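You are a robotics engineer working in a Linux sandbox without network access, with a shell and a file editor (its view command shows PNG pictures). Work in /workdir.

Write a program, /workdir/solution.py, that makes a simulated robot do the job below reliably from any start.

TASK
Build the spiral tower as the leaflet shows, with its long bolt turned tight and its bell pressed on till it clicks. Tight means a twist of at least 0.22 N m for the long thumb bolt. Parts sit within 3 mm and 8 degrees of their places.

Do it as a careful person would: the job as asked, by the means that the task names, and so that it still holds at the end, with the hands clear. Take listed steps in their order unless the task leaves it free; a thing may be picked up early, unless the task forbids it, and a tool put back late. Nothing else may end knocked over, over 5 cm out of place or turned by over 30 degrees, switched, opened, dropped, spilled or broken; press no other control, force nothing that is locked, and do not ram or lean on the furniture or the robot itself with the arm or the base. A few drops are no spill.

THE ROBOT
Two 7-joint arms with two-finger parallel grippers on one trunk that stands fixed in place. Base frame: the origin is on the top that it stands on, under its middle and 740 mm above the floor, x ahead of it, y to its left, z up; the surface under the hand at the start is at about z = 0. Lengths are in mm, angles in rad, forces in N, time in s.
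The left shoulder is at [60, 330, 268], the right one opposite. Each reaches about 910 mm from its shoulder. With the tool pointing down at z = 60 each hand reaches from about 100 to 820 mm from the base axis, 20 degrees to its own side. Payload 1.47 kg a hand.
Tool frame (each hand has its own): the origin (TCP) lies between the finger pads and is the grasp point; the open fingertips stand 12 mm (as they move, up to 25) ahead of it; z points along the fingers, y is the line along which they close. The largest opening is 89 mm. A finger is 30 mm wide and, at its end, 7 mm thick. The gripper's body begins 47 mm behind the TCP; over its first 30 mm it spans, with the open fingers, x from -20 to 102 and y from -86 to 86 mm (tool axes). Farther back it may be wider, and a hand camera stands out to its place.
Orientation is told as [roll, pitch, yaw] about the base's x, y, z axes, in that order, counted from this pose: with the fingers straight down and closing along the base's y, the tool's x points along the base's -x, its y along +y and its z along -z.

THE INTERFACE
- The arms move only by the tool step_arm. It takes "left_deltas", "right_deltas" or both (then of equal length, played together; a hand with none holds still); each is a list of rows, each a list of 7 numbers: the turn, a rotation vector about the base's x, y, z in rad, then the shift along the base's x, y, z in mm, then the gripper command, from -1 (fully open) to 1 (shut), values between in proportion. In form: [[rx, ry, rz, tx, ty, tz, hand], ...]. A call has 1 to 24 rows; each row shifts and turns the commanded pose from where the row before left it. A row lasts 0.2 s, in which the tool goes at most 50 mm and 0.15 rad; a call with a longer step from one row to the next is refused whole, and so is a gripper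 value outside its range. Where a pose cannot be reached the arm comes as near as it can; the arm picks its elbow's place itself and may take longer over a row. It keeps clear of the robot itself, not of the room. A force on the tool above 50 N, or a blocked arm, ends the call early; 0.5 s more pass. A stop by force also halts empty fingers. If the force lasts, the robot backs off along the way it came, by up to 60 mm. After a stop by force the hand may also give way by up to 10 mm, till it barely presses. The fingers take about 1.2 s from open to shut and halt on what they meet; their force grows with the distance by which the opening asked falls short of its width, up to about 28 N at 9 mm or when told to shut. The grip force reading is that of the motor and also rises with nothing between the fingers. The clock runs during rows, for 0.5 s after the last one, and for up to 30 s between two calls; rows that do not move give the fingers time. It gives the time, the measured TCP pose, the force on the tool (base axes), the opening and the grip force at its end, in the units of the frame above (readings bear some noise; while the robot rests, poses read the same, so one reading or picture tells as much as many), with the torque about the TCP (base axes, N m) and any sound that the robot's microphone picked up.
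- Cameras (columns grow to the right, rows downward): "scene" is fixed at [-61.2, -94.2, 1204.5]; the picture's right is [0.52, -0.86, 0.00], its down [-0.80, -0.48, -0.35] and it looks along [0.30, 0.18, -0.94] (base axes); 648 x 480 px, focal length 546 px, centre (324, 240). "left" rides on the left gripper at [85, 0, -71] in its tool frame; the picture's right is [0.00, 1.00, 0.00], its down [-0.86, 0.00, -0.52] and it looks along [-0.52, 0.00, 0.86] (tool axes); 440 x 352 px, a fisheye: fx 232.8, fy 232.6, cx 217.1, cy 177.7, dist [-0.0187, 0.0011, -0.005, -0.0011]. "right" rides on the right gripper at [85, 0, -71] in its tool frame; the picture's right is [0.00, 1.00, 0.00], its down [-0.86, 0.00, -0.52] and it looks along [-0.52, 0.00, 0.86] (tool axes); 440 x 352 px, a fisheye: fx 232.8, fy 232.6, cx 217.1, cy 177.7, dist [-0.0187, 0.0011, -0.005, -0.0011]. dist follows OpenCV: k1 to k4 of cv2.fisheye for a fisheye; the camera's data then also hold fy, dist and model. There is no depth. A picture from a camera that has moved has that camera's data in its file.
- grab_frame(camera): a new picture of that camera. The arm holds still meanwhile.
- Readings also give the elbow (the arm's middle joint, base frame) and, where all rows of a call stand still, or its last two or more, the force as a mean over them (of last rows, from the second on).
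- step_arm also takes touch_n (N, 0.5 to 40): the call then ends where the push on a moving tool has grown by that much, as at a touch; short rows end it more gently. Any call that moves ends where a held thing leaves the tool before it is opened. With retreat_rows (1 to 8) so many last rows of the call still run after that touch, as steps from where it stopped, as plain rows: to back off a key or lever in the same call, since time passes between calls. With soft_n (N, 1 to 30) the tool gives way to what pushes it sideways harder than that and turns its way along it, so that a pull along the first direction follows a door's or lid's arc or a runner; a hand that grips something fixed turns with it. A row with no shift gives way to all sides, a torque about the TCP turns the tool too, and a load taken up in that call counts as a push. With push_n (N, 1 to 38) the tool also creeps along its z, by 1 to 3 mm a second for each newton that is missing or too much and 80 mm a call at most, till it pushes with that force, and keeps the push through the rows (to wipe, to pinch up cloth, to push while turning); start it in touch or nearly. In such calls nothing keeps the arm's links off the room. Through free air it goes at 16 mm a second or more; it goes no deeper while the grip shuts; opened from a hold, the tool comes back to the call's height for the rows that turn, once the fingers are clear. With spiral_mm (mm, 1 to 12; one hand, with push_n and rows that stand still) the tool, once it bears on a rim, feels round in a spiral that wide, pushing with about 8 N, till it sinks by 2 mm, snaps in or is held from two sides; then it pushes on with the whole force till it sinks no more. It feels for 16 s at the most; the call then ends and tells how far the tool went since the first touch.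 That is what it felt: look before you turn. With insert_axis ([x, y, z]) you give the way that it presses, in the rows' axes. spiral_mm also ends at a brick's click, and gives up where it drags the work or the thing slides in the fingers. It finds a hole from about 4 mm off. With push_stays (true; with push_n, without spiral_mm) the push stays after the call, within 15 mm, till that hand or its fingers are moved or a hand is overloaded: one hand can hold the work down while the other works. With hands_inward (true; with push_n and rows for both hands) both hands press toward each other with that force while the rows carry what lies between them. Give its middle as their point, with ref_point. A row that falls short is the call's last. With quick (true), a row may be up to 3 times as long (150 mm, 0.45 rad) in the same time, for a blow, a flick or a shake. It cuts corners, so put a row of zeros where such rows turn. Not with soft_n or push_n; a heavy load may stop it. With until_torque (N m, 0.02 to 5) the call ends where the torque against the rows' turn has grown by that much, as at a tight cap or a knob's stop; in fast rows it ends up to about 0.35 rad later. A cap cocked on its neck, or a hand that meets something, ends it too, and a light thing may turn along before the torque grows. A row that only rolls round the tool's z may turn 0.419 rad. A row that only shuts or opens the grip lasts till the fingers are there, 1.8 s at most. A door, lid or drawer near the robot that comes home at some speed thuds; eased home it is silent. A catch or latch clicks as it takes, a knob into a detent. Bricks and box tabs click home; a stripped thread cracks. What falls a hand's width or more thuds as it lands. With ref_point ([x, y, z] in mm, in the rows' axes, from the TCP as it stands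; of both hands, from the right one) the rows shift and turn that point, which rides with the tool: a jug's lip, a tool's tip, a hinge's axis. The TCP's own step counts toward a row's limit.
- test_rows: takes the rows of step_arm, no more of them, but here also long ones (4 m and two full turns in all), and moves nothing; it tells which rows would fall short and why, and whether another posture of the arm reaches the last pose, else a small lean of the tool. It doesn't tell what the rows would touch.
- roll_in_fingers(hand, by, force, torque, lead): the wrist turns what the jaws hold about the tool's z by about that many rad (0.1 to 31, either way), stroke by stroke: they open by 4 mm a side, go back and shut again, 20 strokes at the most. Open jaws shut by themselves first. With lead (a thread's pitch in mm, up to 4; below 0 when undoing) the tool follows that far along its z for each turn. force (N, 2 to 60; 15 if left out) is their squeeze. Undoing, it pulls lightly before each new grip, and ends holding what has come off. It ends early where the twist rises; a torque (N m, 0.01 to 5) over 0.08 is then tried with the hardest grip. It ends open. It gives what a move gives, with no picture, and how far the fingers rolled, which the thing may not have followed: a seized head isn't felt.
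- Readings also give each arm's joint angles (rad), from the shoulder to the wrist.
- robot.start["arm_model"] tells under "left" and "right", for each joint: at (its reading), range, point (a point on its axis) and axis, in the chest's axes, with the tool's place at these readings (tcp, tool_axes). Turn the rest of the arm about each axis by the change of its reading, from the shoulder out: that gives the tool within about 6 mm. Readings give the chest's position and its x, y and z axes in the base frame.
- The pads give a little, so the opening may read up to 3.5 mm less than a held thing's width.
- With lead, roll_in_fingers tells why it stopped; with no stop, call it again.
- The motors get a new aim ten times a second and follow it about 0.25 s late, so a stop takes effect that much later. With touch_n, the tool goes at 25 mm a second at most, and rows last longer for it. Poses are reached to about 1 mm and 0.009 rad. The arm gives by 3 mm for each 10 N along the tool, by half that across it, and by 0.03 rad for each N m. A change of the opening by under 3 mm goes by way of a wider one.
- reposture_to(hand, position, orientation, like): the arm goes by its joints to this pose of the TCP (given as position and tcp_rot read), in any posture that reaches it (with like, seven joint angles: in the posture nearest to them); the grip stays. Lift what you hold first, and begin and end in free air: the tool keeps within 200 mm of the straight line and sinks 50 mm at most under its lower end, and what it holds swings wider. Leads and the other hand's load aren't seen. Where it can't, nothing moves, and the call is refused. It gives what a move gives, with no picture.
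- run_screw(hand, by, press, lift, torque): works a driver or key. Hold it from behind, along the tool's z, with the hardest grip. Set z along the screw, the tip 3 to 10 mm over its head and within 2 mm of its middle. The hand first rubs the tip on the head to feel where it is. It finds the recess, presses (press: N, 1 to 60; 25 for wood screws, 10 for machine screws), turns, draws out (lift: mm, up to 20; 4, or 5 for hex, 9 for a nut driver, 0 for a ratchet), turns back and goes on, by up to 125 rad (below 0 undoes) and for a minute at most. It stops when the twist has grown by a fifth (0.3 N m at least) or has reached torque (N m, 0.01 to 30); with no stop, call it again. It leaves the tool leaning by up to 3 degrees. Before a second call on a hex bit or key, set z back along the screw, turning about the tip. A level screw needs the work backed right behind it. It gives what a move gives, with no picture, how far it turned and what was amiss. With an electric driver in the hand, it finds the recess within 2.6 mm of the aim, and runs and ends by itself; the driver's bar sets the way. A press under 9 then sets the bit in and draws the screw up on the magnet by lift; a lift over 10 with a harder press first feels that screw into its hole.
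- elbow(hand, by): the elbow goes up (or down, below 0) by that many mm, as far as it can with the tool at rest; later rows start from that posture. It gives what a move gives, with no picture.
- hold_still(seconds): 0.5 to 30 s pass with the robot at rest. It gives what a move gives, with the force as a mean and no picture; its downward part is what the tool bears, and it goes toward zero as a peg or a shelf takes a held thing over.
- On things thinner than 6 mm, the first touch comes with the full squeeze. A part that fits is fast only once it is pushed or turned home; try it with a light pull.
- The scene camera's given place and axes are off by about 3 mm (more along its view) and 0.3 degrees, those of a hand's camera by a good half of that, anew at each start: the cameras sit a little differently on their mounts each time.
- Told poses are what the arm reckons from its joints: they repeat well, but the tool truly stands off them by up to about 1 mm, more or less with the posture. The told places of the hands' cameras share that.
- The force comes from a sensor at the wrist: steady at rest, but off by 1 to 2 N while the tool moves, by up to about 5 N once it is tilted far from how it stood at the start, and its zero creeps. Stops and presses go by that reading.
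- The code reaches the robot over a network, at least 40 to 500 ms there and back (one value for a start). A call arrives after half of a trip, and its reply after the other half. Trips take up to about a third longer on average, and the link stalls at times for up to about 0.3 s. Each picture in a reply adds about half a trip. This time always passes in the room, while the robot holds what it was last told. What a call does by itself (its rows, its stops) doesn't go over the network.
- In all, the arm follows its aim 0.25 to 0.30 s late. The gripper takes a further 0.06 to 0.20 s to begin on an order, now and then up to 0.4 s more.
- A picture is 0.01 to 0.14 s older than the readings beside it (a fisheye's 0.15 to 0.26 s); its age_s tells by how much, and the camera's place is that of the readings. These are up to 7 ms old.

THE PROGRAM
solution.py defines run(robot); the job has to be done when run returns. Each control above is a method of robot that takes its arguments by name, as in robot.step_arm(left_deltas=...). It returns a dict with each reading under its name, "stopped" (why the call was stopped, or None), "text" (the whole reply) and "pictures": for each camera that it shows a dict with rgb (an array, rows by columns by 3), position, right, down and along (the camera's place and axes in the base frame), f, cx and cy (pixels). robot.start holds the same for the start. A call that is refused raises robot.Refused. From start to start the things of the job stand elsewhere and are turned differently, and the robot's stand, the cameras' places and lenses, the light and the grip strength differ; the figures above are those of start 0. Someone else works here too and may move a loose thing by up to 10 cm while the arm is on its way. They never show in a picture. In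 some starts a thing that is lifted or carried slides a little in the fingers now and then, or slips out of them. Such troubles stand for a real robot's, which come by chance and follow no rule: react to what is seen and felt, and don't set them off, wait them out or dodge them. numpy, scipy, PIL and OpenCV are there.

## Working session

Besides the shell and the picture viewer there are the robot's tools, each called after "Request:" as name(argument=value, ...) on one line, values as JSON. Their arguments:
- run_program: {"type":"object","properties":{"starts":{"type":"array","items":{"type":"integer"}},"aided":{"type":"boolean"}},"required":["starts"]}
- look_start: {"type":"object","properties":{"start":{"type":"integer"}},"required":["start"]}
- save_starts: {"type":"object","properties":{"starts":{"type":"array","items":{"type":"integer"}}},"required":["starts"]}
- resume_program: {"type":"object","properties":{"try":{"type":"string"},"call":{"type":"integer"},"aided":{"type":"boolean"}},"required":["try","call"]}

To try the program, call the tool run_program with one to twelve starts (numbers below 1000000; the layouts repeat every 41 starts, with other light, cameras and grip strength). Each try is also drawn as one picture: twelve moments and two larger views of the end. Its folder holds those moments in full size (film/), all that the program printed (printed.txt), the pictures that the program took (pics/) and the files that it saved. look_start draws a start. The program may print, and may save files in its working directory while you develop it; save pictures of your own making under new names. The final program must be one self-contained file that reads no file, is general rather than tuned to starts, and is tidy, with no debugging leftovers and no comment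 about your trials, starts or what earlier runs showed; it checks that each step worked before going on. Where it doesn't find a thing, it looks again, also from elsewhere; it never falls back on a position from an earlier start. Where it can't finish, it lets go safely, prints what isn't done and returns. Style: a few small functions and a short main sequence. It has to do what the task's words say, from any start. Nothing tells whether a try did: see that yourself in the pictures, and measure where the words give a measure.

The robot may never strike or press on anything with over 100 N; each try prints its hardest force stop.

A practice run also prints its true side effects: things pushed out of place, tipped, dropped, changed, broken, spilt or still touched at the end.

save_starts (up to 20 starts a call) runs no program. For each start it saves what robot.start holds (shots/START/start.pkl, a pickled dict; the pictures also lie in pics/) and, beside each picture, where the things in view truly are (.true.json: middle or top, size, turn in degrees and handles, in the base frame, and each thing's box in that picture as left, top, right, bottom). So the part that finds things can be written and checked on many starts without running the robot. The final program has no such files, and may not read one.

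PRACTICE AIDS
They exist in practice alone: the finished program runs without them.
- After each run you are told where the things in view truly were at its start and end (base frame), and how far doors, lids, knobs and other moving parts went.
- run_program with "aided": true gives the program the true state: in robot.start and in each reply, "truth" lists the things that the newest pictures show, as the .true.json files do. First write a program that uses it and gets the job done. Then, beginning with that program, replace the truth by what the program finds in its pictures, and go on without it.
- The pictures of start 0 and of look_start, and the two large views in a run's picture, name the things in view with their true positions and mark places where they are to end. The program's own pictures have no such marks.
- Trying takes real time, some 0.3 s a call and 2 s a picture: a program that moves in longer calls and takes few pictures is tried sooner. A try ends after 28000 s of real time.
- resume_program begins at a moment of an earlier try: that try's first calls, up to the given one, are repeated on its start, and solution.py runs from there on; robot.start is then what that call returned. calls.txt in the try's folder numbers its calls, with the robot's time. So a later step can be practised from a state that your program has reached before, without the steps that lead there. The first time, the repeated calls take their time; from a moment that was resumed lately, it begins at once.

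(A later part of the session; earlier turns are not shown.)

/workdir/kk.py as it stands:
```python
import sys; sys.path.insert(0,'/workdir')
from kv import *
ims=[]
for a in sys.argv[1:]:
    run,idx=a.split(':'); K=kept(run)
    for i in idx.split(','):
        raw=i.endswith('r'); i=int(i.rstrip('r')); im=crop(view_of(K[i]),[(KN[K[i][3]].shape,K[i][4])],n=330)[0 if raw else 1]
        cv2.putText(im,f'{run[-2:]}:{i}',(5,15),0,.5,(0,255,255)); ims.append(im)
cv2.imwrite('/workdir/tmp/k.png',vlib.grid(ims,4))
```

```bash
cd /workdir && ls && wc -l src/*.py
```

```text
base_lib.py
build.sh
ck.py
dev.py
dims.py
exam.py
explore.py
fall.py
fitd.py
harness.py
inject.py
kin.py
kk.py
kv.py
lg
lint.py
pics
py
runs
seg
seg2
shots
sim.py
solution.py
src
start0
stress.py
sub.py
tmp
tr
truth.pkl
vlib.py
why.py
  124 src/a_shapes.py
  173 src/b_parts.py
  198 src/c_vision.py
  246 src/d_find.py
  336 src/e_arm.py
  176 src/f_plan.py
  216 src/g_job.py
  297 src/h_work.py
 1766 total
```

```bash
cd /workdir && cat src/h_work.py
```

```text
# ---------------------------------------------------------------- handling parts

def fetch(bench, part, place):
    """Takes the part into a grip in which it can be seated, laying it down elsewhere first if need be."""
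    seen = False
    for _ in range(14):
        if part.lost:
            bench.refind(part, bench.base.T @ place)
        move = next_move(part, bench.base.T @ place, bench.arms, bench.heights(), bench.heights(without=part))
        if move is None:
            part.lost = True
            raise Trouble("no grip suits the " + part.kind.name)
        note("plan", move.arm.side, move.cost, move.seats, move.width, move.hold[:3, 3], move.hold[:3, 2], move.goal[:3, 3], move.goal[2, 2])  # DEV
        above = raised(part.T @ move.hold, LOOK_HEIGHT)
        if not seen or not near(move.arm.T, above, 15, 0.25):
            seen = approach(bench, move, above, part)
            continue
        pick(bench, move, part)
        if move.seats:
            return move
        lay(bench, move.arm, move.goal)
        part.tried, seen = part.tried[:-1], False
    raise Trouble("could not get hold of the " + part.kind.name)


def approach(bench, move, above, part):
    """Brings the hand above a part, open just enough for it; tells whether it got there and saw the part."""
    arm, opening = move.arm, move.width + PLAY
    if opening < arm.width:
        arm.grip(opening)
    try:
        bench.go(arm, above)
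    except NoWay:
        return False
    arm.grip(opening)
    part.lost = bench.locate(arm, part, 7) < 0.36
    return not part.lost


def pick(bench, move, part):
    """Closes the hand on a part and measures how it lies in the fingers."""
    arm, T, before = move.arm, part.T @ move.hold, part.T
    part.tried.append(move)
    arm.grip(move.width + PLAY)
    arm.move(raised(T, 50))
    stopped = arm.line(raised(T, 14), touch_n=8)
    if not stopped:
        arm.settle(raised(T, 14))
        stopped = arm.line(T, 2, touch_n=8)
    note("down", stopped and stopped[:50], twist_between(T, arm.T), arm.force)  # DEV
    if arm.T[2, 3] > T[2, 3] + 3.5:
        part.lost = True
        raise Trouble("the fingers met something at the " + part.kind.name)
    arm.grip(0)
    note("gripped", arm.width)  # DEV
    score = bench.locate(arm, part, 3)
    if abs(arm.width - move.width) > min(5, 0.6 * move.width) or score < 0.25:
        part.lost = True
        raise Trouble("the fingers missed the " + part.kind.name)
    if part.T[:3, 0] @ before[:3, 0] < 0:
        raise Trouble("the " + part.kind.name + " lies the other way round")
    arm.load, part.origin = part, part.T
    part.held, part.width, part.clarity = inv(arm.T) @ part.T, arm.width, score


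def sight_load(bench, arm):
    """Takes a picture and corrects how the part lies in the fingers; gives the view, and whether it has slid."""
    part, shape, view = arm.load, arm.load.kind.shape, bench.look(arm)
    if abs(arm.width - part.width) > min(5, 0.6 * part.width):
        raise Trouble("the " + part.kind.name + " has slipped")
    expected = arm.T @ part.held
    doubt = [3, 3, 0.7, 0.02, 0.02, 0.1] if part.kind is BOLT else [0.4, 0.4, 2, 0.02, 0.02, 0.03]
    part.T = refine([view], shape, expected, doubt, (6, 5, 4, 3, 2, 2, 2))
    note("in hand", arm.width, match(view, shape, part.T), twist_between(expected, part.T), keep=(view, part.kind.name, part.T))  # DEV
    if match(view, shape, part.T) < 0.8 * part.clarity:
        pads = arm.T @ pose(z=fingertip(arm.width) - 5, roll=PI / 2)
        slid = refine([view], shape, shuffle(view, shape, expected, 10, 0.65, pads), doubt)
        note("slid", match(view, shape, slid), twist_between(part.held, inv(arm.T) @ slid), keep=(view, part.kind.name, slid))  # DEV
        if match(view, shape, slid) > match(view, shape, part.T) + 0.08:
            part.T = slid
    part.held = inv(arm.T) @ part.T
    return view, not near(expected, part.T, 15 if part.kind is BOLT else 4, 0.12)


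def release(arm, way=35 * UP):
    """Takes the push off the held part, lets it go and draws the hand away."""
    part, arm.load = arm.load, None
    part.T = arm.T @ part.held
    if arm.force[2] > 4:
        arm.rows([[0, 0, 0.33 * arm.force[2], 0, 0, 0]])
    arm.grip(arm.width + PLAY + 2)
    arm.back_off(way)


def lay(bench, arm, place):
    """Sets the held part down gently; one that may not have come to rest in that pose counts as lost."""
    part = arm.load
    bench.go(arm, raised(place, HOVER + 30) @ inv(part.held))
    if sight_load(bench, arm)[1]:
        raise Trouble("the " + part.kind.name + " has slid in the fingers")
    goal = place @ inv(part.held)
    stopped = arm.line(raised(goal, 8), touch_n=5) or arm.line(raised(goal, -1), 1.5, touch_n=3)
    note("lay", stopped and stopped[:50], twist_between(goal, arm.T))  # DEV
    part.lost = arm.T[2, 3] > goal[2, 3] + 6 or not lies_as_usual(part.kind, place)
    release(arm, -RETREAT * arm.T[:3, 2])
    part.T = place


def put_back(bench, arm):
    """Lays the held part on a free place; failing that, straight below the hand."""
    part = arm.load
    with contextlib.suppress(NoWay):
        if abs(arm.width - part.width) < 5:
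            move = tipping(part, [Move(0, arm, inv(part.held), arm.width)], bench.heights(without=part), PI)
            return lay(bench, arm, move.goal if move else part.origin)
    arm.line(raised(arm.T, 15 - arm.T[2, 3]), touch_n=5)
    part.lost = True
    return release(arm)


# ---------------------------------------------------------------- building

def aim(bench, arm, receiver, place):
    """The seat's pose, from a view that shows the held part, the base and the part that receives it."""
    view, slid = sight_load(bench, arm)
    if slid or match(view, arm.load.kind.shape, arm.load.T) < 0.2:
        raise Trouble("the " + arm.load.kind.name + " has slid in the fingers")
    bench.track_base(view)
    view = bench.toward(receiver, view)
    T = refine([view], receiver.kind.shape, receiver.T, [1, 1, 0.05, 1e-3, 1e-3, 0.015], (3, 3, 2, 2, 2))
    note("aim", match(view, receiver.kind.shape, T), len(view.edges(receiver.kind.shape, T)), twist_between(receiver.T, T)[[0, 1, 5]] * [1, 1, 57], keep=(view, receiver.kind.name, T))  # DEV
    if receiver.step and len(view.edges(receiver.kind.shape, T)) > 90 and match(view, receiver.kind.shape, T) < 0.05:
        receiver.step, receiver.lost = None, True
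        raise Trouble("the " + receiver.kind.name + " has left its seat")
    seat = T @ inv(receiver.T) @ bench.base.T @ place
    return seat @ pose(yaw=heading(inv(T) @ receiver.T) / 2)   # half way back to true, so that play does not add up


def insert(arm, seat):
    """Lowers the held part onto its seat, feeling round for it if it meets a rim; tells whether it is down."""
    part, kind = arm.load, arm.load.kind
    goal, arm.clicked = seat @ inv(part.held), False

    def is_down():
        return arm.clicked if kind is BELL else -4 < (arm.T - goal)[2, 3] <= 2

    arm.settle(raised(goal, kind.socket + 3), part.held[:3, 3])
    arm.line(raised(goal, -kind.push / 2), 1.5, touch_n=kind.push)
    note("insert", twist_between(seat, arm.T @ part.held), arm.force)  # DEV
    if not is_down() and (arm.T - goal)[2, 3] > -4 and arm.width > part.width - 5:
        arm.rows([np.zeros(6)] * 2, push_n=kind.push + 3, spiral_mm=3, insert_axis=[0, 0, -1])
        note("spiral", twist_between(seat, arm.T @ part.held))  # DEV
    return is_down()


def thread(arm, seat):
    """Lowers the bolt through the tower, dabbing round where its tip meets a rim; tells whether it is down."""
    held, height = arm.load.held, BOLT_LENGTH
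    for aside in [(0, 0)] + [(2.2 * np.cos(a), 2.2 * np.sin(a)) for a in np.radians([0, 120, 240, 60, 180, 300])]:
        goal = pose(*aside) @ seat @ inv(held)
        arm.settle(raised(goal, height + 3), held[:3, 3])
        if not arm.line(raised(goal, height - 14), 1.5, touch_n=BOLT.push):
            arm.line(goal, 3, touch_n=BOLT.push)
        height = (arm.T - goal)[2, 3]
        note("thread", twist_between(seat, arm.T @ held), arm.force)  # DEV
        if height < 12:
            return True
        arm.move(raised(arm.T, 3))
    return False


def shows_seated(bench, view, part, place, slack):
    """Whether a view shows the part on its seat, no higher than the slack allows."""
    bench.track_base(view)
    view, seat, shape = bench.toward(part, view), bench.base.T @ place, part.kind.shape
    turns = np.arange(6) * PI / 18 if part.kind is BOLT else [0]
    fits = [refine([view], shape, raised(seat, height) @ pose(yaw=turn), [0.7, 0.7, 2, 0.02, 0.02, 0.04])
            for height in (0, 5, 10) for turn in turns]
    T = max(fits, key=lambda T: match(view, shape, T) - 0.004 * (T - seat)[2, 3])
    note("after", np.array([match(view, shape, T) for T in fits[:3]]), match(view, shape, T), twist_between(seat, T), keep=(view, part.kind.name, T))  # DEV
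    return match(view, shape, T) > 0.3 and (T - seat)[2, 3] < slack and norm((T - seat)[:2, 3]) < 3


def is_seated(bench, arm, part, place, slack=3):
    """Looks whether the part is on its seat: from where the hand is and, in doubt, from other sides."""
    if shows_seated(bench, bench.look(arm), part, place, slack):
        return True
    verdicts = [shows_seated(bench, view, part, place, slack) for view in bench.surround(part.middle)]
    return 2 * sum(verdicts) > len(verdicts)


def fit(bench, step):
    """Fetches a part for a step of the leaflet and seats it."""
    kind = step.kind
    receiver = max((p for p in [bench.base, *bench.built()] if p.kind is step.onto), key=lambda p: p.T[2, 3])
    part = min((p for p in bench.parts if p.kind is kind and not p.step),
               key=lambda p: (not (p.lost or p.tried), norm(p.middle - bench.base.middle)))
    move = fetch(bench, part, step.place)
    move = seating(kind, [move._replace(hold=inv(part.held))], bench.base.T @ step.place, bench.heights(without=part)) or move
    arm, place = move.arm, inv(bench.base.T) @ move.goal
    for _ in range(3):
        bench.go(arm, raised(bench.base.T @ place, kind.socket + HOVER) @ inv(part.held))
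        seat = aim(bench, arm, receiver, place)
        if thread(arm, seat) if kind is BOLT else insert(arm, seat):
            break
        arm.move(raised(seat, kind.socket + HOVER) @ inv(part.held))
    else:
        raise Trouble("the " + kind.name + " does not go in")
    release(arm)
    part.lost = not is_seated(bench, arm, part, place, 14 if kind is BOLT else 3)
    if part.lost:
        raise Trouble("the " + kind.name + " does not sit on its seat")
    part.T, part.step = bench.base.T @ place, step


def complete(bench, step):
    """Does a step of the leaflet, and before it any earlier one whose part has come off again."""
    while step in bench.open_steps():
        fit(bench, bench.open_steps()[0])


def tighten(bench):
    """Takes the bolt's knob from above and turns it down until the twist is well over what the task asks."""
    bolt = next(part for part in bench.built() if part.kind is BOLT)
    heights, knob = bench.heights(), pose(z=150 + fingertip(33))
    grips = [(arm, bolt.T @ knob @ pose(yaw=i * PI / 6) @ DOWN) for arm in bench.arms for i in range(12)]
    grips = [(arm, T) for arm, T in grips if arm.reaches(T, heights, 45)]
    if not grips:
        raise Trouble("the bolt's knob is out of reach")
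    arm, T = min(grips, key=lambda grip: strain(*grip, 33) + abs(grip[0].solve(grip[1])[6]))
    on_bolt = inv(bolt.T) @ T
    bench.go(arm, raised(T, 45))
    arm.grip(50)
    bench.track_base(bench.look(arm))
    arm.move(bolt.T @ on_bolt, touch_n=8)
    stopped = first(arm.read(bench.robot.roll_in_fingers(hand=arm.side, by=25, force=15, torque=0.32, lead=1.0))
                    for _ in range(4))
    note("roll", stopped, arm.T[:3, 3])  # DEV
    arm.grip(50)
    arm.back_off(45 * UP)
    if "torque asked" not in str(stopped) or not is_seated(bench, arm, bolt, bolt.step.place, 4):
        raise Trouble("the bolt is not down and tight")


def recover(bench):
    """Notes a part that has dropped, puts back one that is still held, and frees the fingers."""
    for arm in bench.arms:
        if arm.load:
            arm.wait(6)
        if arm.load and arm.width < 2:
            arm.load.lost, arm.load = True, None
        if arm.load:
            put_back(bench, arm)
        elif arm.command > 0.99:
            arm.grip(arm.width + PLAY)
    if bench.base and bench.base.lost:
        bench.refind_base()


def attempt(bench, action, *arguments):
    """Does a step, recovering and trying again where it goes wrong, for a quarter of an hour at most."""
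    deadline = bench.now() + 900
    for arm in bench.arms:
        arm.barred = []
    for tries_left in range(9, -1, -1):
        try:
            recover(bench)
            return action(bench, *arguments)
        except Trouble as trouble:
            note("TROUBLE", trouble)  # DEV
            if not tries_left or bench.now() > deadline:
                raise


def withdraw(bench):
    """Lets go of what is still held and takes the hands out of the way."""
    with contextlib.suppress(Trouble):
        attempt(bench, lambda _: None)
    for arm in bench.arms:
        with contextlib.suppress(Trouble):
            arm.go(arm.home, bench.heights())


def run(robot):
    bench = Bench(robot)
    try:
        attempt(bench, Bench.survey)
        for step in STEPS:
            attempt(bench, complete, step)
            if step.kind is BOLT:
                attempt(bench, tighten)
    except Trouble as trouble:
        missing = ", ".join(step.kind.name for step in bench.open_steps())
        print(f"Not done, because {trouble}. Still to be fitted: {missing}.")
    withdraw(bench)
```

```bash
cd /workdir && cat src/g_job.py; grep -n "" runs/028_start47/log.txt | awk -F: '{ $1=""; print }' | awk '$1>=405 && $1<=560' | cut -c1-170 | head -150
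```

```text
# ---------------------------------------------------------------- the bench and what stands on it

class Bench:
    def __init__(self, robot):
        self.robot, self.arms = robot, [Arm(robot, "left"), Arm(robot, "right")]
        for arm, other in (self.arms, self.arms[::-1]):
            arm.neighbour = other.balls(other.solve(other.home))
        self.parts, self.base, self.leaflet = [], None, []
        self.walls, self.fixtures = Walls(-470, 800, 665), [apply(pose(475, y), LEAFLET) for y in (-220, 0, 220)]

    def heights(self, without=None):
        parts = [part.tris for part in self.parts if part is not without and (part is self.base or not part.lost)]
        return Heights([ROBOT, *self.fixtures, *parts], self.walls)

    def now(self):
        return max(arm.time for arm in self.arms)

    def built(self):
        return [part for part in self.parts if part.step]

    def open_steps(self):
        return [step for step in STEPS if step not in [part.step for part in self.parts]]

    def go(self, arm, goal):
        """Sends the other arm home and this one to a pose."""
        for mover, T in [(other, other.home) for other in self.arms if other is not arm] + [(arm, goal)]:
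            if not near(mover.T, T, 8, 0.1):
                heights = self.heights(without=mover.load)
                mover.draw_clear(Heights(self.fixtures[:1], self.walls), heights)
                mover.go(T, heights)

    def look(self, arm):
        return arm.look(self.leaflet)

    def toward(self, part, view):
        """The view, knowing which other parts may stand in front of this one."""
        view = copy.copy(view)
        view.hidden = view.hidden + [other.tris for other in self.parts if other is not part and not other.lost
                                     and norm(other.middle[:2] - part.middle[:2]) < 170]
        return view

    def view_from(self, station, turns, arms=None):
        """A view down a station's z, with the camera in the first of these turns that a hand manages; or None."""
        heights = self.heights()
        for turn, arm in itertools.product(turns, arms or sorted(self.arms, key=lambda a: norm(a.shoulder - station[:3, 3]))):
            T = station @ pose(yaw=-arm.outward * turn, pitch=0.54) @ DOWN @ pose(*-CAMERA)
            if arm.reaches(T, heights) and heights.under_hand(T, FULLY_OPEN) > 35:
                with contextlib.suppress(NoWay):
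                    self.go(arm, T)
                    arm.grip(FULLY_OPEN)
                    return self.look(arm)
        return None

    def sweep(self, x, height):
        """Views along the whole table; both hands look at its middle, where their fingers hide something."""
        left, right = self.arms
        rows = self.walls.right + np.linspace(170, 1070, 6)
        places = [(y, right) for y in rows[rows < 90]] + [(y, left) for y in rows[rows > -180][::-1]]
        views = [self.view_from(pose(x, y, height), (1.57, 2.4, PI, -2.4, -1.57), [arm]) for y, arm in places]
        return list(filter(None, views))

    def outlooks(self, point):
        """One set of views after the other: from above a point, then of the whole table from new places."""
        station = pose(np.clip(point[0], 200, 520), max(point[1], self.walls.right + 130), 310)
        for turns in (1.57, 2.4, PI, 0.8), (-1.57, -2.4, -0.8):
            yield list(filter(None, [self.view_from(station, turns)]))
        for x, height in (290, 270), (470, 330), (380, 340):
            yield self.sweep(x, height)

    def surround(self, point):
        """Close views of a point from up to three sides."""
        heights = self.heights()

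        def view_from_side(bearing):
            stations = [pose(*point, bearing + aside, slant) @ pose(z=distance) for aside in (0, 0.6, -0.6)
                        for slant, distance in ((0.55, 200), (0.3, 260), (0.8, 260))]
            return first(self.view_from(station, (PI, 2.4, -2.4)) for station in stations
                         if heights.above(np.linspace(station[:3, 3], point, 40)[:32]) > 0)

        return list(itertools.islice(filter(None, map(view_from_side, np.array([1, 2, 3, 0]) * PI / 2)), 3))

    def survey(self):
        """Finds the walls, the leaflet, the trays and all the parts, and calibrates both hand cameras."""
        right, self.parts = self.arms[1], []
        start = View(self.robot.start["pictures"]["right"], right, [hand_tris(right.T, right.width), ROBOT])
        self.walls = self.walls._replace(right=border([Plan(start)], 1, -440, -1000) or min(-470, right.T[1, 3] - 100))
        views = self.sweep(380, 340)
        self.map_room(views)
        self.parts = [self.base] = self.identify([BASE], views)
        if self.base.lost:
            self.refind_base()
        for arm in self.arms:
            self.calibrate(arm)
        for view in views:
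            view.frame = view.told @ view.arm.mount
        for tray in spot([Plan(view) for view in views], [TRAY, TRAY], [], self.heights()):
            T = refine(views, TRAY.shape, pose(*tray.T[:2, 3], 0, wrap(4 * heading(tray.T)) / 4), [5, 5, 0.1, 1e-3, 1e-3, 0.05])
            self.fixtures += [apply(T, TRAY.shape.tris)] + [apply(T, HOLDERS)] * int(T[1, 3] < self.base.T[1, 3])
            note("tray", T[:2, 3], heading(T))  # DEV
        self.parts = self.parts + self.identify(KINDS[1:], views)
        for part in self.parts:
            if part.lost:
                self.refind(part)

    def identify(self, kinds, views):
        """A part for each of these kinds; one that the views do not show counts as lost."""
        parts, missing = spot([Plan(view) for view in views], kinds, self.parts, self.heights()), list(kinds)
        for part in parts:
            missing.remove(part.kind)
        return parts + [Part(kind, pose(350), lost=True) for kind in missing]

    def map_room(self, views):
        stand = find_leaflet([Plan(view) for view in views])
        self.fixtures = [apply(stand, LEAFLET)]
        self.leaflet = [apply(stand @ pose(pitch=LEAFLET_LEAN), box(-5, 5, -208, 208, -5, 315))]
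        for view in views:
            view.hidden += self.leaflet
        plans = [Plan(view) for view in views]
        self.walls = Walls(border(plans, 1, -440, -1000) or self.walls.right, border(plans, 1, 380, 1000) or 800,
                           border(plans, 0, 620, 900) or self.walls.front)
        note("walls", np.array(self.walls), stand[:2, 3])  # DEV

    def calibrate(self, arm):
        """Measures how the arm's camera sits from pictures all round the base."""
        heights, toward = self.heights(), self.base.middle[:2] - arm.shoulder[:2]
        middle = arm.shoulder[:2] + toward * np.clip(norm(toward), 300, 620) / norm(toward)
        middle[0] = min(middle[0], 380)
        bearing, views = np.arctan2(*(middle - arm.shoulder[:2])[::-1]), []
        for turn, z in ((0.7, 190), (2.3, 120), (4.0, 190), (5.6, 120)):
            T = pose(*middle, z, bearing + turn) @ DOWN
            if arm.reaches(T, heights) and heights.under_hand(T, FULLY_OPEN) > 30:
                self.go(arm, T)
                views.append(self.look(arm))
        arm.mount, self.base.T = calibrate(views, BASE.shape, self.base.T)
        note("mount", arm.side, twist_between(np.eye(4), arm.mount) * [1, 1, 1, 57, 57, 57], self.base.T[:3, 3], heading(self.base.T), np.array([match(v, BASE.shape, self.base.T) for v in views]))  # DEV

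    def refind(self, part, seat=None):
        """Finds a part anew that is not where it was; looks at its seat too, and first if it was last seen there."""
        known, heights = [other for other in self.parts if not other.lost], self.heights()
        hunches = [] if seat is None else [Part(part.kind, seat)]
        sighted = (rough for views in self.outlooks(part.middle)
                   for rough in spot([Plan(view) for view in views], [part.kind] * 2, known, heights, fallen=True))
        order = (hunches, sighted) if hunches and norm((seat - part.T)[:2, 3]) < 30 else (sighted, hunches)
        found = first(self.examine(rough, known, heights) for rough in itertools.chain(*order))
        if not found:
            raise Trouble("the " + part.kind.name + " is not to be found")
        part.T, part.lost = unspun(part.kind, found.T), False

    def examine(self, rough, known, heights):
        """The part as close views from all round show it, or None if they do not bear it out."""
        kind, views = rough.kind, [self.toward(rough, view) for view in self.surround(rough.middle)]
        seeds = [rough] + [part for view in views
                           for _, part in Plan(view).without(known, kind.colour).sightings(kind, heights, True)
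                           if norm(part.middle - rough.middle) < 60]

        def possible(T):
            points, in_tower = apply(T, kind.shape.corners), kind is BOLT and T[2, 2] > 0.99
            return (points[:, 2].min() > -3 and np.mean(points[:, 2] < heights.floor(points.mean(0)) - 2) < 0.25
                    and (in_tower or heights.buried(apply(T, kind.shape.points)) < 0.36))

        poses, fit = [T for seed in seeds for T in (seed.T, seed.turned_round())], (0, rough.T)
        for up in sorted({round(T[2, 2]) for T in poses}, reverse=True):
            fit = best_fit(views, kind.shape, [T for T in poses if round(T[2, 2]) == up], possible, fit)
        fit = best_fit(views, kind.shape, [Part(kind, fit[1]).turned_over()], possible, fit)
        T = best_fit(views, kind.shape, [raised(fit[1], z) for z in (-8, -4, 0, 4, 8)], possible, fit)[1]
        for view in views: note("examine", kind.name, len(seeds), match(view, kind.shape, T), len(view.edges(kind.shape, T)), Part(kind, T).middle, T[:3, 2], keep=(view, kind.name, T))  # DEV
        scores = sorted(match(view, kind.shape, T) for view in views)
        return Part(kind, T) if views and possible(T) and np.mean(scores[-2:]) > 0.38 else None

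    def refind_base(self):
        """Finds the base anew; with parts on it, which hide its bosses, it is taken not to have turned right round."""
        loose = [part for part in self.parts if not (part.lost or part.step)]
        found = first(first(spot([Plan(view) for view in views], [BASE], loose, self.heights()))
                      for views in self.outlooks(self.base.middle))
        if not found:
            raise Trouble("the base is not to be found")
        backward = self.built() and not near(found.T, self.base.T, np.inf, PI / 2)
        self.move_base(found.turned_round() if backward else found.T)
        self.base.lost = False

    def move_base(self, T):
        shift = T @ inv(self.base.T)
        for part in [self.base, *self.built()]:
            part.T = shift @ part.T

    def track_base(self, view):
        """Follows the base, which gives a little when parts are pushed onto it."""
        view = self.toward(self.base, view)
        if len(view.edges(BASE.shape, self.base.T)) < 60:
            return
        T = refine([view], BASE.shape, shuffle(view, BASE.shape, self.base.T, 7, 0.03), [3, 3, 0.05, 1e-3, 1e-3, 0.05])
        note("base", match(view, BASE.shape, T), len(view.edges(BASE.shape, T)), twist_between(self.base.T, T)[[0, 1, 5]] * [1, 1, 57])  # DEV
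        if match(view, BASE.shape, T) < 0.35:
            self.base.lost = True
            raise Trouble("the base has moved")
        self.move_base(T)

    def locate(self, arm, part, span):
        """Fits a loose part's pose to a close view, level on its floor if it seems so; tells how well it matches."""
        view, kind, floor = self.toward(part, self.look(arm)), part.kind, self.heights(without=part).floor(part.middle)
        guesses = [part.T]
        if part.T[2, 2] > 0.995:
            guesses[:0] = [pose(*part.T[:2, 3], floor, heading(part.T) + turn) for turn in (0, PI)[:1 + (kind is CHUTE)]]
        elif any(rest[2, :3] @ part.T[2, :3] > 0.995 for rest in resting_poses(kind)):
            guesses[:0] = [grounded(kind, part.T, floor)]
        options = []
        for rank, guess in enumerate(guesses):
            flat = polish(view, kind, guess, span)
            free = refine([view], kind.shape, flat, [3, 3, 2.5, 0.06, 0.06, 0.1], (6, 5, 4, 4, 3, 3, 2, 2))
            options += [(match(view, kind.shape, T) - doubt - 0.015 * rank, T) for T, doubt in ((flat, 0), (free, 0.05))]
        score, T = max(options, key=lambda option: option[0])
        note("locate", kind.name, np.array([o[0] for o in options]), T[:3, 3], twist_between(part.T, T), keep=(view, kind.name, T))  # DEV
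        part.T = unspun(kind, T)
        return score
 407 594/1096 insert [ 0.49 -0.05 -0.46  0.    0.01  0.  ] [-0.3 -0.4  0.4]
 411 597/1105 base 0.72 422 [-0.14 -0.29  0.12]
 411 597/1106 after [0.78 0.33 0.29] 0.78 [-0.08  0.09 -2.09 -0.01 -0.   -0.  ] #62
 411 597/1106 === step 12 thumb bolt
 411 597/1106 plan left 5.83 True 33 [ 10.62   0.   163.07] [-0.57  0.   -0.82] [367.99 -87.82  18.95] 1.0
 417 608/1119 locate thumb bolt [0.69 0.65 0.68 0.63] [ 551.17 -438.61    6.36] [0.52 2.01 0.   0.   0.   0.01] #63
 417 608/1120 plan left 5.22 True 33 [ 10.61   0.   163.07] [-0.57  0.   -0.82] [367.99 -87.82  18.95] 1.0
 424 617/1129 down None [ 0.13  0.38  0.56 -0.   -0.   -0.  ] [ 1.1 -0.3  0.2]
 425 618/1130 gripped 34.1
 427 619/1133 locate thumb bolt [0.63 0.61 0.61 0.59] [ 550.55 -440.15    6.35] [-0.62 -1.54 -0.   -0.   -0.   -0.02] #64
 427 619/1138 route False 0 1
 433 634/1161 in hand 34.1 0.62 [ 0.51  1.02 -0.58  0.01 -0.01  0.1 ] #65
 433 634/1161 base 0.6 75 [1.78 0.24 0.24]
 433 634/1161 aim 0.59 208 [ 0.15 -0.67  0.01] #66
 438 640/1174 thread [ -0.51   0.41 140.44   0.     0.    -0.  ] [-0.1  0.2  0.8]
 444 646/1188 thread [  1.79  -0.5  140.44   0.     0.    -0.  ] [-0.1 -0.1  0.5]
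 450 652/1202 thread [ -0.04   2.2  140.44   0.    -0.01  -0.  ] [-0.5  0.2  0.7]
 454 656/1213 thread [ -1.41  -1.57 140.44   0.     0.    -0.  ] [-0.3  0.3  1.1]
 460 661/1226 thread [  2.24   1.67 140.44  -0.    -0.01   0.01] [0.1 0.6 1. ]
 463 665/1240 thread [ -2.81   0.   132.24   0.     0.    -0.  ] [-0.1  0.2  0.8]
 467 669/1256 thread [  1.    -2.04 132.34   0.     0.    -0.  ] [-0.2  0.4  0.9]
 471 672/1263 in hand 34.1 0.64 [ 3.71 -0.32 -0.16  0.   -0.01  0.03] #67
 471 672/1263 base 0.63 84 [ 0.54 -0.29  0.07]
 471 672/1263 aim 0.21 202 [-0.01  0.01 -0.  ] #68
 476 678/1275 thread [ -0.43  -0.02 140.25  -0.    -0.    -0.  ] [0.2 0.3 0.5]
 482 683/1288 thread [  1.05   0.41 140.27  -0.     0.    -0.  ] [0.2 0.6 0.9]
 488 689/1300 thread [ -0.19   1.53 140.24  -0.    -0.     0.01] [-0.1  0.3  0.9]
 494 694/1313 thread [ -1.2   -2.33 140.14  -0.    -0.    -0.  ] [0.1 0.5 0.8]
 500 700/1327 thread [  1.63   2.66 140.27   0.     0.    -0.  ] [0.1 0.  1.1]
 504 704/1337 thread [ -2.89   0.6  140.19   0.     0.    -0.  ] [-0.1  0.5  0.7]
 510 710/1348 thread [  0.71  -0.64 140.18   0.01   0.    -0.  ] [0.  0.1 0.5]
 514 713/1355 in hand 34.1 0.64 [ 2.46  0.19  0.26  0.   -0.01 -0.  ] #69
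 514 713/1355 base 0.61 82 [-0.33 -0.07 -0.01]
 514 713/1355 aim 0.24 200 [-0.16 -0.34  0.  ] #70
 519 718/1367 thread [  0.26  -0.01 140.62  -0.    -0.     0.01] [0.1 0.6 0.6]
 525 724/1379 thread [  1.54  -0.03 140.27  -0.     0.     0.01] [0.  0.7 0.6]
 531 730/1389 thread [ -2.72   2.04 140.37  -0.     0.     0.  ] [0.  0.3 0.9]
 537 735/1398 thread [ -1.42  -1.86 140.15   0.    -0.     0.  ] [-0.2  0.   0.5]
 540 738/1408 thread [  0.68   2.74 140.45   0.    -0.     0.  ] [-0.3  0.4  0.6]
 545 743/1418 thread [ -1.92   0.04 140.35   0.    -0.     0.  ] [-0.2  0.7  0.5]
 551 749/1432 thread [  1.18  -1.76 140.35   0.    -0.     0.  ] [-0.2  0.5  0.8]
 553 750/1436 TROUBLE the thumb bolt does not go in
 554 752/1440 route False 0 0
 554 752/1441 REFUSED reposture_to it found no way there; nothing moved
 554 752/1441 route False 0 1
 559 761/1456 in hand 34.1 0.64 [ 1.15 -0.43 -0.03 -0.02  0.    0.  ] #71
```

```bash
cd /workdir && python kk.py 028_start47:65,66,67,68 && echo ok
```

```text
ok
```

View /workdir/tmp/k.png

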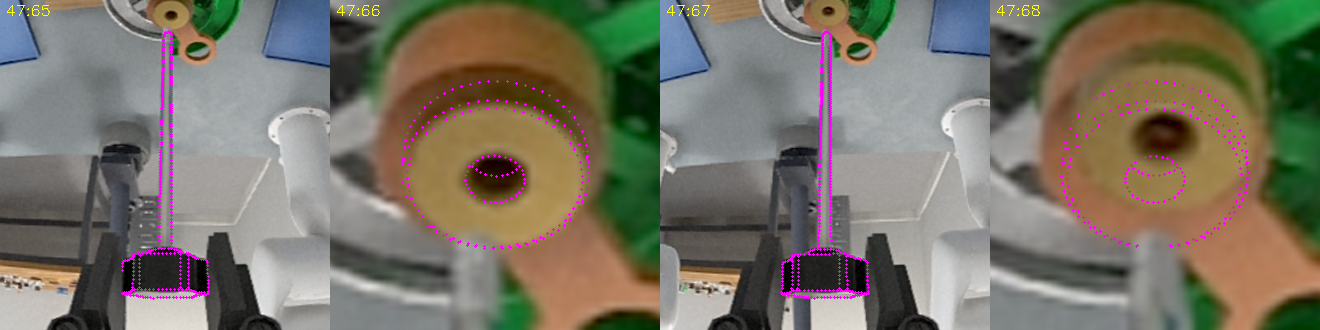

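```bash
cd /workdir && cat kk.py && cat src/c_vision.py && grep -n "BOLT" src/b_parts.py src/f_plan.py | head -40
```

```text
import sys; sys.path.insert(0,'/workdir')
from kv import *
ims=[]
for a in sys.argv[1:]:
    run,idx=a.split(':'); K=kept(run)
    for i in idx.split(','):
        raw=i.endswith('r'); i=int(i.rstrip('r')); im=crop(view_of(K[i]),[(KN[K[i][3]].shape,K[i][4])],n=330)[0 if raw else 1]
        cv2.putText(im,f'{run[-2:]}:{i}',(5,15),0,.5,(0,255,255)); ims.append(im)
cv2.imwrite('/workdir/tmp/k.png',vlib.grid(ims,4))


# ---------------------------------------------------------------- pictures

SHAKE = np.random.default_rng(0)


def fill(canvas, polygons, values):
    for polygon, value in zip(np.round(np.asarray(polygons)[..., ::-1] * 8).astype(np.int32), values):
        cv2.fillConvexPoly(canvas, polygon, value, cv2.LINE_8, 3)
    return canvas


def square(size):
    return np.ones((int(size) // 2 * 2 + 1,) * 2, np.uint8)


class View:
    """A picture from a hand's fisheye camera; hidden holds triangles that block its sight."""

    def __init__(self, picture, arm, hidden=()):
        self.lens, self.arm, self.hidden = picture, arm, list(hidden)
        self.told = np.eye(4)
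        axes = np.column_stack([picture[k] for k in ("right", "down", "along")])
        self.told[:3, :3] = Rotation.from_matrix(axes).as_matrix()
        self.told[:3, 3] = picture["position"]
        self.frame = self.told @ arm.mount
        self.rgb = cv2.GaussianBlur(picture["rgb"].astype(np.float32), (0, 0), 0.6)
        self.tone = 40 * np.log(self.rgb + 40)
        gy, gx = np.gradient(self.tone, axis=(0, 1))
        xx, xy, yy = (cv2.GaussianBlur((a * b).sum(2), (0, 0), 0.7) for a, b in ((gx, gx), (gx, gy), (gy, gy)))
        self.grain = np.dstack([xx - yy, 2 * xy]) / (xx + yy + 4)[..., None]

    @property
    def eye(self):
        return self.frame[:3, 3]

    def project(self, points):
        p = (points - self.eye) @ self.frame[:3, :3]
        r = np.maximum(norm(p[..., :2]), 1e-9)
        angle = np.minimum(np.arctan2(r, p[..., 2]), 1.3)
        bent = angle * np.polyval([*self.lens["dist"][::-1], 1], angle ** 2)
        scale = (bent / r)[..., None] * (self.lens["f"], self.lens["fy"])
        return p[..., :2] * scale + (self.lens["cx"], self.lens["cy"])

    def shows(self, pixels):
        off = pixels - (self.lens["cx"], self.lens["cy"])
        return (norm(off) < 222) & np.all((pixels > 3) & (pixels < np.array(self.rgb.shape[1::-1]) - 4), -1)

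    def covered(self, points, tris):
        """Which of the points lie behind one of the triangles."""
        tris = tris - self.eye
        tris = tris[np.linalg.det(tris) < -1e-3]
        rays = (points - self.eye) * (1 - 0.6 / norm(points - self.eye))[:, None]
        a, b, c = np.linalg.inv(tris).transpose(2, 0, 1).astype(np.float32) @ rays.T.astype(np.float32)
        return ((a > 0) & (b > 0) & (c > 0) & (a + b + c > 1)).any(0)

    def edges(self, shape, T):
        """Indices of the shape's edge points that can be seen when it stands at T."""
        rays = shape.points - apply(inv(T), self.eye)
        left, right = np.sum(rays * shape.left, 1) < 0, np.sum(rays * shape.right, 1) < 0
        index = np.flatnonzero((left ^ right) | (left & shape.sharp))
        index = index[self.shows(self.project(apply(T, shape.points[index])))]
        for tris in [*self.hidden, apply(T, shape.tris)]:
            index = index[~self.covered(apply(T, shape.points[index]), tris)]
        return index

    def across(self, shape, T, index):
        """Pixels of edge points, and the picture's unit vectors across those edges."""
        pixels = self.project(apply(T, shape.points[index]))
        along = self.project(apply(T, shape.points[index] + 0.5 * shape.tangents[index])) - pixels
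        return pixels, along[:, ::-1] * (1, -1) / np.maximum(norm(along), 1e-6)[:, None]

    def agreement(self, pixels, normals):
        """Mean over edge points of how clearly the picture shows a line of their direction (up to 1)."""
        grain = cv2.remap(self.grain, pixels.astype(np.float32), None, cv2.INTER_LINEAR)
        nx, ny = normals.T
        return np.sum(grain[..., 0] * (nx * nx - ny * ny) + grain[..., 1] * 2 * nx * ny, -1) / (len(nx) + 10)

    def gaps(self, pixels, normals, reach):
        """How far across each edge the picture's own line lies, and the weight that it deserves."""
        steps = np.arange(-reach - 1, reach + 1.01, 0.5)
        spots = pixels[:, None] + steps[:, None] * normals[:, None]
        along = (normals[:, ::-1] * (1, -1))[:, None]
        tone = sum(cv2.remap(self.tone, (spots + k * along).astype(np.float32), None, cv2.INTER_CUBIC)
                   for k in (-1, 0, 1)) / 3
        slope = norm(tone[:, 2:] - tone[:, :-2])
        before, peak, after = slope[:, :-2], slope[:, 1:-1], slope[:, 2:]
        clear = peak ** 2 / (peak ** 2 + 4.0) * ((peak >= before) & (peak > after))
        gap = steps[2:-2] + 0.25 * (before - after) / np.minimum(before - 2 * peak + after, -1e-6)
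        best = np.arange(len(pixels)), np.argmax(clear * np.exp(-2 * (steps[2:-2] / reach) ** 2), 1)
        gap = np.clip(gap[best], -reach, reach)
        return gap, clear[best] / (1 + (gap / (0.35 * reach)) ** 2) ** 2

    def equations(self, shape, T, reach):
        """For each visible edge point: its place, pixels moved per mm of shift, gap and weight."""
        index = self.edges(shape, T)
        if not len(index):
            return np.zeros((0, 3)), np.zeros((0, 3)), np.zeros(0), np.zeros(0)
        points = apply(T, shape.points[index])
        pixels, normals = self.across(shape, T, index)
        slope = np.stack([np.sum((self.project(points + 0.1 * e) - pixels) * normals, 1) / 0.1
                          for e in np.eye(3)], 1)
        return (points, slope, *self.gaps(pixels, normals, reach))


def match(view, shape, T):
    """How well the picture shows the shape at T, from about 0 to 1."""
    index = view.edges(shape, T)
    if not len(index):
        return 0.0
    pixels, normals = view.across(shape, T, index)
    return view.agreement(pixels[None], normals)[0]


def shading(view, shape, T):
    """The share of the light and shade within the shape's outline that the slopes of its faces explain."""
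    tris, normals = apply(T, shape.tris), shape.normals @ T[:3, :3].T
    order = np.argsort(-norm(tris.mean(1) - view.eye))
    order = order[np.linalg.det(tris[order] - view.eye) < 0]
    hidden = np.any([view.covered(tris[order].mean(1), other) for other in view.hidden], 0)
    canvas = np.zeros(view.rgb.shape[:2], np.float32)
    face = fill(canvas, view.project(tris[order])[..., ::-1], ((order + 1) * ~hidden).tolist()).astype(int)
    inside = cv2.erode(np.uint8(face > 0), square(3)) > 0
    if inside.sum() < 60:
        return 0.0
    slopes = np.c_[normals, normals[:, 2] ** 2][face - 1].astype(np.float32) * (face > 0)[..., None]
    X, tone = np.c_[cv2.GaussianBlur(slopes, (0, 0), 0.9)[inside], np.ones(inside.sum())], view.tone[inside].mean(1)
    return 1 - np.var(tone - X @ np.linalg.lstsq(X, tone, rcond=None)[0]) / (np.var(tone) + 0.1)


def shuffle(view, shape, T, span, turn, frame=None):
    """The best pose on a grid of shifts in a frame's xy plane and of turns about its z; by default a level frame."""
    frame = pose(*T[:3, 3]) if frame is None else frame
    shifts = np.array(list(itertools.product(np.linspace(-span, span, 15), repeat=2))) @ frame[:3, :2].T
    size = norm(apply(inv(frame) @ T, shape.corners)[:, :2]).max()
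    steps, best = int(np.ceil(turn * max(size, 25) / 2.5)), (-1, T)
    for angle in np.linspace(-turn, turn, 2 * steps + 1):
        turned = frame @ pose(yaw=angle) @ inv(frame) @ T
        index = view.edges(shape, turned)
        if len(index):
            pixels = view.project(apply(turned, shape.points[index]) + shifts[:, None])
            scores = view.agreement(pixels, view.across(shape, turned, index)[1])
            best = max(best, (scores.max(), pose(*shifts[scores.argmax()]) @ turned), key=lambda option: option[0])
    return best[1]


def refine(views, shape, T, doubt, reaches=(4, 3, 3, 2, 2, 2)):
    """The pose at which the shape's edges lie on the pictures' lines; doubt tells how far off T may be."""
    expected, stiffness = T, np.diag(1 / np.square(doubt))
    for reach in reaches:
        H, b = stiffness.copy(), stiffness @ twist_between(T, expected)
        for view in views:
            points, slope, gap, weight = view.equations(shape, T, reach)
            J = np.c_[slope, np.cross(points - T[:3, 3], slope)]
            H += J.T @ (J * weight[:, None])
            b += J.T @ (weight * gap)
        T = nudged(T, np.linalg.solve(H, b))
    return T


def evidence(views, shape, T):
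    """How strongly the pictures' lines and shades bear out a pose; more so if much of the shape is in sight."""
    return sum((match(view, shape, T) + shading(view, shape, T) - 0.35) * len(view.edges(shape, T)) ** 0.4
               for view in views)


def best_fit(views, shape, poses, possible, rival):
    """The better of a rival (evidence, pose) and the fit found from these poses by refining and shaking them."""
    best, idle = (-1e9, poses[0]), 0
    spread = np.repeat([3.5, min(0.15, 7 / norm(shape.corners - shape.centre).max())], 3)
    while idle < (4 if best[0] > 0.6 * rival[0] else 1):
        fits = [refine(views, shape, T, 3 * spread, (8, 6, 5, 4, 3, 2, 2)) for T in poses]
        scored = [(evidence(views, shape, T), T) for T in fits if possible(T)]
        before, best = best[0], max([best] + scored, key=lambda fit: fit[0])
        idle = 0 if best[0] > before + 0.02 * abs(before) + 0.1 else idle + 1
        poses = [nudged(best[1] @ pose(*shape.centre), SHAKE.normal(size=6) * spread * scale) @ pose(*-shape.centre)
                 for scale in (0.6, 1, 1, 2) * 3]
    return max(rival, best, key=lambda fit: fit[0])


def calibrate(views, shape, T):
    """How a camera really sits on its hand, and where the shape lies, from views all round it."""
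    doubt = np.array([30, 30, 0.5, 1e-3, 1e-3, 0.3, 3, 3, 3, 0.007, 0.007, 0.007])
    total = np.zeros(12)
    for reach in (10, 8, 8, 6, 6, 4, 3, 3, 2, 2):
        H, b = np.diag(1 / doubt ** 2), -total / doubt ** 2
        for view in views:
            view.frame = view.told @ nudged(np.eye(4), total[6:])
            points, slope, gap, weight = view.equations(shape, T, reach)
            axes = view.frame[:3, :3]
            J = np.c_[slope, np.cross(points - T[:3, 3], slope),
                      -slope @ axes, -np.cross(points - view.eye, slope) @ axes]
            H += J.T @ (J * weight[:, None])
            b += J.T @ (weight * gap)
        step = np.linalg.solve(H, b)
        T, total = nudged(T, step[:6]), total + step
    return nudged(np.eye(4), total[6:]), T
src/b_parts.py:93:RAMP_RISE, BOARD_TOP, TRAY_FLOOR, BOLT_LENGTH = 12.0, 22.0, 4.0, 141.0
src/b_parts.py:122:SHAFT = lathe([(0, 0), (2, 0), (2.5, 1.5), (2.5, BOLT_LENGTH), (0, BOLT_LENGTH)], 16)
src/b_parts.py:123:KNOB = np.concatenate([lathe([(0, BOLT_LENGTH), (6.6, BOLT_LENGTH), (6.6, 145), (0, 145)], 16), star(145, 158)])
src/b_parts.py:124:BOLT = Kind("thumb bolt", "black", Shape(SHAFT, KNOB), 0,
src/b_parts.py:128:            BOLT_LENGTH, [("black", KNOB), ("steel", SHAFT)], push=4)
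src/b_parts.py:139:KINDS = [BASE, *[GREEN] * 4, *[WHITE] * 3, CUP, FUNNEL, DRUM, CHUTE, BRACKET, COLLAR, BELL, BOLT, POST]
src/b_parts.py:170:         Step(BOLT, COLLAR, raised(TOP, 30 - BOLT_LENGTH)),
src/f_plan.py:21:    return abs(np.arctan2(hold[2, 0], -hold[2, 2]) + 0.7 * (kind is BOLT))
```

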